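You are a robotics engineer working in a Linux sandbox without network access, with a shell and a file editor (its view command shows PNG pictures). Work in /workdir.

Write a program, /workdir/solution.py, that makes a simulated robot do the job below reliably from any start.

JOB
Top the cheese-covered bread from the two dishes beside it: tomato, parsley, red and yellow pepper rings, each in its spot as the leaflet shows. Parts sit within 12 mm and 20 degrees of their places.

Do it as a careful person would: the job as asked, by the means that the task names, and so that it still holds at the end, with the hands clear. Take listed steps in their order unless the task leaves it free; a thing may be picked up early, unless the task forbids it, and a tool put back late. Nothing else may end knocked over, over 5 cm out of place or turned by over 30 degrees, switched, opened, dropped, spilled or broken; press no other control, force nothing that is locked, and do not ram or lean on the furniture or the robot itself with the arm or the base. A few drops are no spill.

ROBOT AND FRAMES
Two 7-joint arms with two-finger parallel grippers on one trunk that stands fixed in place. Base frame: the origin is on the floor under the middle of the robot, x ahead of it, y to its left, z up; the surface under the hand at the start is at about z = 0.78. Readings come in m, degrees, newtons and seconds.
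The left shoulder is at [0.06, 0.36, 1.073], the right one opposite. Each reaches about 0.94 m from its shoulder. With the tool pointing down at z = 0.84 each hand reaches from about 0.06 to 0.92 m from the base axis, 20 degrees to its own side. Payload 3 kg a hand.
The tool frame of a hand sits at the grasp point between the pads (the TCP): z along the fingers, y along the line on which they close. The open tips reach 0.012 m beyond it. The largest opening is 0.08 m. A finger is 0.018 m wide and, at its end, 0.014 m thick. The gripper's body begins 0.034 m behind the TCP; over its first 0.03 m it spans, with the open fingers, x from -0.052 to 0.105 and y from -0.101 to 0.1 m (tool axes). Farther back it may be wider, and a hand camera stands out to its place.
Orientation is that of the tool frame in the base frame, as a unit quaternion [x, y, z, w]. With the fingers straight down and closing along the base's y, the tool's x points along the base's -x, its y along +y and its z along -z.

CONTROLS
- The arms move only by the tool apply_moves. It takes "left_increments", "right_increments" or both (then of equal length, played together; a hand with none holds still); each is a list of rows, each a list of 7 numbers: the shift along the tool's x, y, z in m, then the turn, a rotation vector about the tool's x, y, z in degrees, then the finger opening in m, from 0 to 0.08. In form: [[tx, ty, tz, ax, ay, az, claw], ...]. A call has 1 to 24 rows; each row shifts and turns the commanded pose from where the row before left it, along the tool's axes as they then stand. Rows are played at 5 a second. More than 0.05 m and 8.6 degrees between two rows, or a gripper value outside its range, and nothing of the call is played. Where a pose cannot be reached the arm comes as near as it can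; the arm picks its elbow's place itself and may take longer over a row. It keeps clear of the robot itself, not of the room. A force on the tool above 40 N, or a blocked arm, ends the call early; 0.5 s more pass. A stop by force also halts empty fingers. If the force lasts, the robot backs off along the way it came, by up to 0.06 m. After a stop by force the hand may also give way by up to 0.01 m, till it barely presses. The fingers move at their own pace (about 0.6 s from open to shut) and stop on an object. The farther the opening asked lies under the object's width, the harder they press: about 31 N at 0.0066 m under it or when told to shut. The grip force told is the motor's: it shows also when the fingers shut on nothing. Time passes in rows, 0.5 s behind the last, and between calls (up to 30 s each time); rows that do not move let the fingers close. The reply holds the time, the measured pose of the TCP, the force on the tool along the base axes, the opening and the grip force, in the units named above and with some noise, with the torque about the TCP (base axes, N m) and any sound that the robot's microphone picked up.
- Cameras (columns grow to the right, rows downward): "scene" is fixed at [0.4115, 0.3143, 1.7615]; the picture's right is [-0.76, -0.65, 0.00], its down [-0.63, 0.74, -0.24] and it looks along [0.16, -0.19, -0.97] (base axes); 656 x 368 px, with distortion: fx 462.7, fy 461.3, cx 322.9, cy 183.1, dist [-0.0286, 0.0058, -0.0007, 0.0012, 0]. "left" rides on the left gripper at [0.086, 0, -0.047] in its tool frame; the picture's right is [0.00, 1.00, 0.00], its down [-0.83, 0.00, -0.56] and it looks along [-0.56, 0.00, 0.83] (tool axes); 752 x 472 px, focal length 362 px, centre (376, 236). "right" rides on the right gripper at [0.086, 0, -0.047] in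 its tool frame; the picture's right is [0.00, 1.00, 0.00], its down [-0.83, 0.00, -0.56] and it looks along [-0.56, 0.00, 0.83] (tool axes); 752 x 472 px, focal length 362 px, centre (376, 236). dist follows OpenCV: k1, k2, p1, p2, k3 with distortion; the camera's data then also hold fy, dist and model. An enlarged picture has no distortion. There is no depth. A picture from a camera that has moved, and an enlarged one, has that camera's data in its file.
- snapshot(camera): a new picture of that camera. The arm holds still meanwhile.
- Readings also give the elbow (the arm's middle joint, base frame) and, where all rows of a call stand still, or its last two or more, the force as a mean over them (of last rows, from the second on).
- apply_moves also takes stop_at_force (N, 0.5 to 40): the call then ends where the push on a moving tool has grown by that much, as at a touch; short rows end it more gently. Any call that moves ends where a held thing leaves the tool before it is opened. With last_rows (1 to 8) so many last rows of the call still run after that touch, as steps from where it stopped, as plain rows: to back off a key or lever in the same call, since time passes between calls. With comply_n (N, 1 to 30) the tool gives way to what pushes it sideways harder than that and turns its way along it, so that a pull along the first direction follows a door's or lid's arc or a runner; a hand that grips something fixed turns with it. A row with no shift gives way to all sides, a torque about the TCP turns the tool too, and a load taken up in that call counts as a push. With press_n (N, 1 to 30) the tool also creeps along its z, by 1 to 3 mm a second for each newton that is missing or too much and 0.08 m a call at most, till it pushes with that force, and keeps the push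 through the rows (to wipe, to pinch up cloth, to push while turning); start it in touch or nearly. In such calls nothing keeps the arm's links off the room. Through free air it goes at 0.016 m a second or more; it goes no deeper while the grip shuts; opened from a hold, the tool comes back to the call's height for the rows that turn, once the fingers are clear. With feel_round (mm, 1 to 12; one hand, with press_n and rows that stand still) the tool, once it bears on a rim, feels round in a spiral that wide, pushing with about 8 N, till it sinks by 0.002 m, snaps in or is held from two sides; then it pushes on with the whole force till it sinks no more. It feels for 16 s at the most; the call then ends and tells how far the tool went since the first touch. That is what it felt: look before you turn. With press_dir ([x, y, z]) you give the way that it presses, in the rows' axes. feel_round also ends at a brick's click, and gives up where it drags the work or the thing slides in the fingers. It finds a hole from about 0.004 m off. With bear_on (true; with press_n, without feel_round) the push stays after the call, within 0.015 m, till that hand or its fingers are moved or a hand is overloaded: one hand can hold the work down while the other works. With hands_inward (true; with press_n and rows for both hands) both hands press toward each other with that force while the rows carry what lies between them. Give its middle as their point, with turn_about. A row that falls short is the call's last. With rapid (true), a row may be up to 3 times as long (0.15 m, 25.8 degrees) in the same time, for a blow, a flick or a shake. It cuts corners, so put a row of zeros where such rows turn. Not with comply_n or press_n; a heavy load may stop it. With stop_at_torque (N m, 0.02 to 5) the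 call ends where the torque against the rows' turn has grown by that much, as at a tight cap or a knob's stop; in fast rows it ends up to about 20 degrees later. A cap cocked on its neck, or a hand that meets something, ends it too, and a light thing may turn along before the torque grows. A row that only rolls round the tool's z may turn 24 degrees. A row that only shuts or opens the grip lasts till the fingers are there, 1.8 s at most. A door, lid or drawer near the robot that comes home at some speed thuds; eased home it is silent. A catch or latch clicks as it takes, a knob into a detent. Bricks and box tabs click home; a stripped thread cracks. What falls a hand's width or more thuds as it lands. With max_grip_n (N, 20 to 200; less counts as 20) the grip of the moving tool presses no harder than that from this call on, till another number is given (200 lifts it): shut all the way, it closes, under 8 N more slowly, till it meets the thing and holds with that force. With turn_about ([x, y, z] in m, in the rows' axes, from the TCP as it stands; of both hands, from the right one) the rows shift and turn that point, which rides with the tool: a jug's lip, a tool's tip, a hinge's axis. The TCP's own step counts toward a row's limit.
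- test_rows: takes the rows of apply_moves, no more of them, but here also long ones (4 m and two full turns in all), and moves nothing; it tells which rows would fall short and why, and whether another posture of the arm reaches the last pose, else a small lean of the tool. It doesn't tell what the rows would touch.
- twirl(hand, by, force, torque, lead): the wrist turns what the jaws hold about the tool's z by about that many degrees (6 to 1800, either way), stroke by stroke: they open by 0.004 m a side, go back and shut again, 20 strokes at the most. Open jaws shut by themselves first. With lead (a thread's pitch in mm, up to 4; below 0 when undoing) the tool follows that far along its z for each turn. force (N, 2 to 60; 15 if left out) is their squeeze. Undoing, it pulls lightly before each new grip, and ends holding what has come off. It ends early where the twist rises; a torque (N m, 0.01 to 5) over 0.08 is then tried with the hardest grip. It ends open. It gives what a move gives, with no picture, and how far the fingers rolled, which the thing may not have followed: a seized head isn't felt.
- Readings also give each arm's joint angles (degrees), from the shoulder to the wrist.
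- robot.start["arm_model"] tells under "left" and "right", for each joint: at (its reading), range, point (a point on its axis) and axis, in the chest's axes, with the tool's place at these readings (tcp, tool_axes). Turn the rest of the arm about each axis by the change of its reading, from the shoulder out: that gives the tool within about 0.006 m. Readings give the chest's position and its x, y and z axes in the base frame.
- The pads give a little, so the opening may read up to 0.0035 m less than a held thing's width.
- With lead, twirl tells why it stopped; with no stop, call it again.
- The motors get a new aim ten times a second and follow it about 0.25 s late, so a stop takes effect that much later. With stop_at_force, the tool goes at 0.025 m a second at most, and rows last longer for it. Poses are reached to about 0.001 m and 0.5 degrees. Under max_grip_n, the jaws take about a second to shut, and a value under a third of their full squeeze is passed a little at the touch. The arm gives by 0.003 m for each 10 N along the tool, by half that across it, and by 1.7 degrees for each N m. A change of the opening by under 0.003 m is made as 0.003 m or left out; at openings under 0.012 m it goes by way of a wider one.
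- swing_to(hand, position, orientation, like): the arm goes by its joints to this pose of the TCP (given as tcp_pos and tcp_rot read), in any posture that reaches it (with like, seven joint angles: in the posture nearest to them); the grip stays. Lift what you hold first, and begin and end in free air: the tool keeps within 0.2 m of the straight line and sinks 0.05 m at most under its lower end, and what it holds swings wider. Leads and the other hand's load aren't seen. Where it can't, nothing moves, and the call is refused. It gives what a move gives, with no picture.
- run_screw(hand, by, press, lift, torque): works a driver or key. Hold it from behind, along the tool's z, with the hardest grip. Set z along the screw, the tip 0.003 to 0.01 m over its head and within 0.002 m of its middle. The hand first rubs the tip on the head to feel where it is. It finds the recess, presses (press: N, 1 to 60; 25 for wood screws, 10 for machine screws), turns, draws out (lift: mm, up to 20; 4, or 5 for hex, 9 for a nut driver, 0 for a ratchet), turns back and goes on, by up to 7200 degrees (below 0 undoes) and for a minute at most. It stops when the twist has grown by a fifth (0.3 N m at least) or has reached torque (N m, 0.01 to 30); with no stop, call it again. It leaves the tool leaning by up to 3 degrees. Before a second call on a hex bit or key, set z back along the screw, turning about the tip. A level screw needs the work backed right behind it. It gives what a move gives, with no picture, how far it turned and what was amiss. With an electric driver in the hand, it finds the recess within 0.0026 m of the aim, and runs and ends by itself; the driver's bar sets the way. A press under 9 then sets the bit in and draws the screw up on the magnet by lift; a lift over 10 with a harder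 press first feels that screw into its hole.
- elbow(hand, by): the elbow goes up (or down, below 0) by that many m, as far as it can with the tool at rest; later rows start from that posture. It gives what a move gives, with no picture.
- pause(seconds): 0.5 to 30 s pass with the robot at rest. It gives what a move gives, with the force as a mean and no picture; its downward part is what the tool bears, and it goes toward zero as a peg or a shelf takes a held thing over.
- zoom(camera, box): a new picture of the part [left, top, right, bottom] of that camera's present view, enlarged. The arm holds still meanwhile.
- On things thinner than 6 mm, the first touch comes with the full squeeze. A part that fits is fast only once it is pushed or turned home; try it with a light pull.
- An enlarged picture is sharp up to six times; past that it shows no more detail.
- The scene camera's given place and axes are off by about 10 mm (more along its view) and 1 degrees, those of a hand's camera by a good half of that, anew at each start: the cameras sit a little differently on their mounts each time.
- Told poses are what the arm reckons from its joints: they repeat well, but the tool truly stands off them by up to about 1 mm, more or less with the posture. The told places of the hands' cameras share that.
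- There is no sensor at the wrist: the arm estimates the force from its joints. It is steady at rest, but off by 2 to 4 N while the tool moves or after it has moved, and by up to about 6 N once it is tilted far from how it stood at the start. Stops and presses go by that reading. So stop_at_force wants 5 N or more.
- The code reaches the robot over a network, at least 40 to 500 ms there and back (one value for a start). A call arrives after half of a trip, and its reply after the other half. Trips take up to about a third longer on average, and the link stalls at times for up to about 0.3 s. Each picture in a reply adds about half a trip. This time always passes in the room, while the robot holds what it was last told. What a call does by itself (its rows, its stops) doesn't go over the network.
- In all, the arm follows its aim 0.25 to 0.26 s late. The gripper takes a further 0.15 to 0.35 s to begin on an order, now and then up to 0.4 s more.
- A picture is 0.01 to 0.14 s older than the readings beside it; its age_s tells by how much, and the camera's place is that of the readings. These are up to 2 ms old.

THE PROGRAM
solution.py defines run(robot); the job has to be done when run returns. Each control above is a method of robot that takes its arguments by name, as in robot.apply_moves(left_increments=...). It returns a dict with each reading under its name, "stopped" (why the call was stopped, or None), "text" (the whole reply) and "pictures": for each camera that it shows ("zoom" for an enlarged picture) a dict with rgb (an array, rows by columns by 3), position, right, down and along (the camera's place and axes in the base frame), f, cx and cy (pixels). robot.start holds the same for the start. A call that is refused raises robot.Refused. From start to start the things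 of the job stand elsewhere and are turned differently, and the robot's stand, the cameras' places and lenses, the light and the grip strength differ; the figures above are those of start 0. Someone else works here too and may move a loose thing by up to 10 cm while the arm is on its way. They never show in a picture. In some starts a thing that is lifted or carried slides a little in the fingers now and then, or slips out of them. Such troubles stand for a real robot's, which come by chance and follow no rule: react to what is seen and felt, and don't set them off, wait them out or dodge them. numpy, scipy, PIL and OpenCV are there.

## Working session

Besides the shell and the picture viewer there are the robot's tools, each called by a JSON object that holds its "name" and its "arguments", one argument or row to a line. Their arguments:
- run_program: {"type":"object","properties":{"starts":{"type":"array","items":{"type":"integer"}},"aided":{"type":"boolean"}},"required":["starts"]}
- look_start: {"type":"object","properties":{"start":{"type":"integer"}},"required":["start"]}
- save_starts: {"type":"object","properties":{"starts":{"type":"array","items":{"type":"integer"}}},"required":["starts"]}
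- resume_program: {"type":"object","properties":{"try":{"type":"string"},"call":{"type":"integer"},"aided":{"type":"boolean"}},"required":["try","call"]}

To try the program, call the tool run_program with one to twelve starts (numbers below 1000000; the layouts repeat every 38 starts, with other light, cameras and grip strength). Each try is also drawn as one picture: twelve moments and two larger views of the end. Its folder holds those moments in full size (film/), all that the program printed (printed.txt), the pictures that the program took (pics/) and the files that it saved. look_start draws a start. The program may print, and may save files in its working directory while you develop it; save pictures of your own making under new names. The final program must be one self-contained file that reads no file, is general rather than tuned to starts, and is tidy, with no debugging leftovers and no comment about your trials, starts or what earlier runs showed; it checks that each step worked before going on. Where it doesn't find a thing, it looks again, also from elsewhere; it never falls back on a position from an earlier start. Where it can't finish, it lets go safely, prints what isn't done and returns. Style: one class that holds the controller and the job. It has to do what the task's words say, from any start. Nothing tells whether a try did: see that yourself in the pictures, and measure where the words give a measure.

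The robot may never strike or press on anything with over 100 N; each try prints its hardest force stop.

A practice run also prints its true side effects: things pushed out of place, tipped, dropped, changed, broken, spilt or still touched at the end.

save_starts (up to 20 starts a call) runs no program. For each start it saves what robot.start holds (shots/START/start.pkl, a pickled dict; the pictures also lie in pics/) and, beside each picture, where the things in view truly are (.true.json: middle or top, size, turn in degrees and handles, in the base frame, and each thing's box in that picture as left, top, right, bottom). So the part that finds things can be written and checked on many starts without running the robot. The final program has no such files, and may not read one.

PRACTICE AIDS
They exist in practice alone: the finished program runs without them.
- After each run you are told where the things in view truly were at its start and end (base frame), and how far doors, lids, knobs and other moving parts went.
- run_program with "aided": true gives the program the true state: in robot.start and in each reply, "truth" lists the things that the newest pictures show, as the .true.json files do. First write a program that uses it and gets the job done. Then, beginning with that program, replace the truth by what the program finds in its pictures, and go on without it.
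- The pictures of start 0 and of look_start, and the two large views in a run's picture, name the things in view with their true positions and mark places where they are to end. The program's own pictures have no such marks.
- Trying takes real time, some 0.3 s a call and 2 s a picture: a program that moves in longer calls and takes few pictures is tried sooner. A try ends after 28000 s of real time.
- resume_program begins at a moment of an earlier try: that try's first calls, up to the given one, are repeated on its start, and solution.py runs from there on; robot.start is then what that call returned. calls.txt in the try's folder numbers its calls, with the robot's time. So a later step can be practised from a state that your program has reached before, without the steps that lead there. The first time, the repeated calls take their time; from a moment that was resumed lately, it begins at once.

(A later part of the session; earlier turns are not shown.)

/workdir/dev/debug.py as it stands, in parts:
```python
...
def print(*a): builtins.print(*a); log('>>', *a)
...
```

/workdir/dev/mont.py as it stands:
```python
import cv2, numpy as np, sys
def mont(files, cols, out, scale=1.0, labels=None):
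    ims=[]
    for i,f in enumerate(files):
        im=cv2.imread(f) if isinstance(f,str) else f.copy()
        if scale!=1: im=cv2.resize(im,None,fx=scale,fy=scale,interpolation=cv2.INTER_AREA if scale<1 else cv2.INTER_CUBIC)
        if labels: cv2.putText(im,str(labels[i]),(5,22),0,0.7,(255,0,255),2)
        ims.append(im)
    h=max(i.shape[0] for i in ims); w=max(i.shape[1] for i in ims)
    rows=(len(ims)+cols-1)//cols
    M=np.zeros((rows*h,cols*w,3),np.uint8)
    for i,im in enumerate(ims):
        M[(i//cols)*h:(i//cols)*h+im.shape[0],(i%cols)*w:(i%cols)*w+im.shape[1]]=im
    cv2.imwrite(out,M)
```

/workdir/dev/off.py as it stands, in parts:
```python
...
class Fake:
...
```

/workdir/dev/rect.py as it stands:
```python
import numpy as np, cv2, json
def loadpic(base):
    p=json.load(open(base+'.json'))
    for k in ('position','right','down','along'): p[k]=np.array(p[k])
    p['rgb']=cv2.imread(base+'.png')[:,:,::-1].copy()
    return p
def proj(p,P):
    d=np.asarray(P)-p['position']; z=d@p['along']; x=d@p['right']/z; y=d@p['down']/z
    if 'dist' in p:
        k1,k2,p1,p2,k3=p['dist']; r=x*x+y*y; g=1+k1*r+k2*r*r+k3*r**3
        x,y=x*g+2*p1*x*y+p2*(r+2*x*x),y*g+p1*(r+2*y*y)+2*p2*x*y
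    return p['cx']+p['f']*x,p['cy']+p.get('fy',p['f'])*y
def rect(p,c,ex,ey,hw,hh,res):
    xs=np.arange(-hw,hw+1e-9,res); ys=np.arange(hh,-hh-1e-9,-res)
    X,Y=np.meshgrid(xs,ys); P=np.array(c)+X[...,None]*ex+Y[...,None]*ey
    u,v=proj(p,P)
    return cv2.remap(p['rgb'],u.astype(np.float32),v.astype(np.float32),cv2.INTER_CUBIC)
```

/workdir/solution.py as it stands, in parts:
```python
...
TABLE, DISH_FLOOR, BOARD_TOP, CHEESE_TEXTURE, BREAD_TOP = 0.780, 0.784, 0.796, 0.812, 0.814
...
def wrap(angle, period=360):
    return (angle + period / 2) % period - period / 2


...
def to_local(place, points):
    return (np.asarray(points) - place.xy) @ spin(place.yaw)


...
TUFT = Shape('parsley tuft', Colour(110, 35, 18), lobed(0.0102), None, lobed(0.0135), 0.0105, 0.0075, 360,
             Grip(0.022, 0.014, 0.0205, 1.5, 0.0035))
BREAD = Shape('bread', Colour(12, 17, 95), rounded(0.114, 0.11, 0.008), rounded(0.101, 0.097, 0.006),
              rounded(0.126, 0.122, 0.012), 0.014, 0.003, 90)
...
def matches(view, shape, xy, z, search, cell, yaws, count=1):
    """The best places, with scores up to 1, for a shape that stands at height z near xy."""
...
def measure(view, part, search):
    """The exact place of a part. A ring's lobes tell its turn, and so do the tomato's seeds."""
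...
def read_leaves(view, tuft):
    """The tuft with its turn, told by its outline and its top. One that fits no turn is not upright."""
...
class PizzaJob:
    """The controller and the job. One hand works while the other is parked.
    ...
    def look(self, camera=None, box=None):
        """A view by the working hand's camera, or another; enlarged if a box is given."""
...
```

View /workdir/dev/a.png

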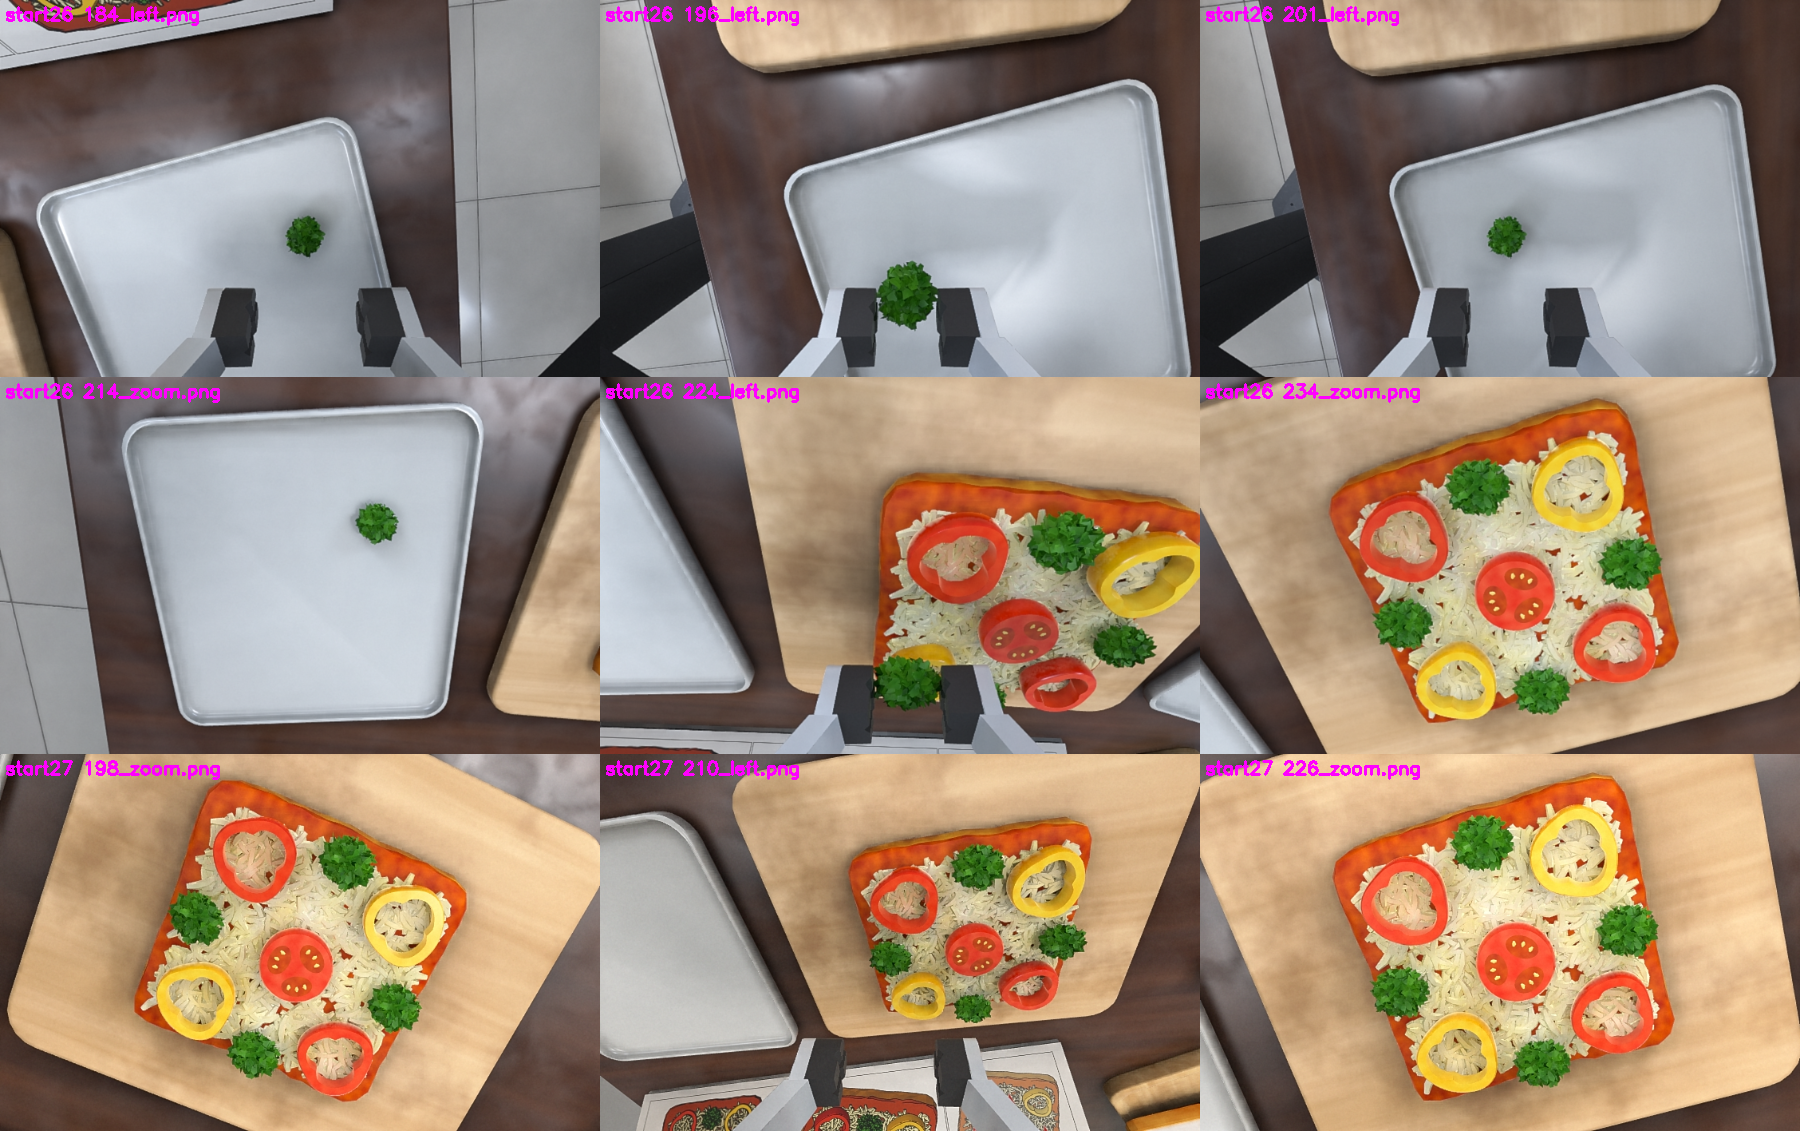

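```bash
cd /workdir/dev && python - <<'P'
from off import *
j=PizzaJob(Fake())
for wide,zoom in(('197_left','198_zoom'),('225_left','226_zoom')):
    j.robot.p=loadpic(f'/workdir/runs/034_start27/pics/{wide}.png'); w=j.look('left')
    j.robot.p=loadpic(f'/workdir/runs/034_start27/pics/{zoom}.png'); v=j.look('left')
    b=matches(v,BREAD,np.array([.549,-.068]),BOARD_TOP,.02,.0007,-135+np.arange(-4,4.1,.5))[0]
    for t in matches(v,TUFT,b.xy,BREAD_TOP,.06,.0005,[0],4):
        t=read_leaves(v,measure(v,t,.003)); print(zoom,(to_local(b,t.xy)*1000).round(1),wrap(t.yaw-b.yaw),t.upright)
P
cd /workdir; cmp solution.py runs/034_start37/solution.py && echo "solution.py is the tested file"; cat runs/034_start*/printed.txt | sort | uniq -c
```

```text
solution.py is the tested file
      1 Looking again: the parsley tuft is not in its spot yet
     12 The bread is topped as the leaflet shows.Traceback (most recent call last):
  File "<stdin>", line 4, in <module>
  File "/workdir/dev/rect.py", line 3, in loadpic
    p=json.load(open(base+'.json'))
                ~~~~^^^^^^^^^^^^^^
FileNotFoundError: [Errno 2] No such file or directory: '/workdir/runs/034_start27/pics/197_left.png.json'
```

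```bash
cd /workdir/dev && python - <<'P'
from off import *
j=PizzaJob(Fake())
for wide,zoom in(('197_left','198_zoom'),('225_left','226_zoom')):
    j.robot.p=loadpic(f'/workdir/runs/034_start27/pics/{wide}'); w=j.look('left')
    j.robot.p=loadpic(f'/workdir/runs/034_start27/pics/{zoom}'); v=j.look('left')
    b=matches(v,BREAD,np.array([.549,-.068]),BOARD_TOP,.02,.0007,-135+np.arange(-4,4.1,.5))[0]
    for t in matches(v,TUFT,b.xy,BREAD_TOP,.06,.0005,[0],4):
        t=read_leaves(v,measure(v,t,.003)); print(zoom,(to_local(b,t.xy)*1000).round(1),wrap(t.yaw-b.yaw),t.upright)
P
```

```text
198_zoom [-0.4 42.8] -2.0 True
198_zoom [42.  -1.1] -17.0 True
198_zoom [-44.8   0.4] -2.0 True
198_zoom [ -2.8 -44.4] 0.0 True
226_zoom [-0.4 42.6] -1.0 True
226_zoom [43.4 -0.4] 0.0 True
226_zoom [-44.8   0.3] -2.0 True
226_zoom [ -2.8 -44.4] 0.0 True
```

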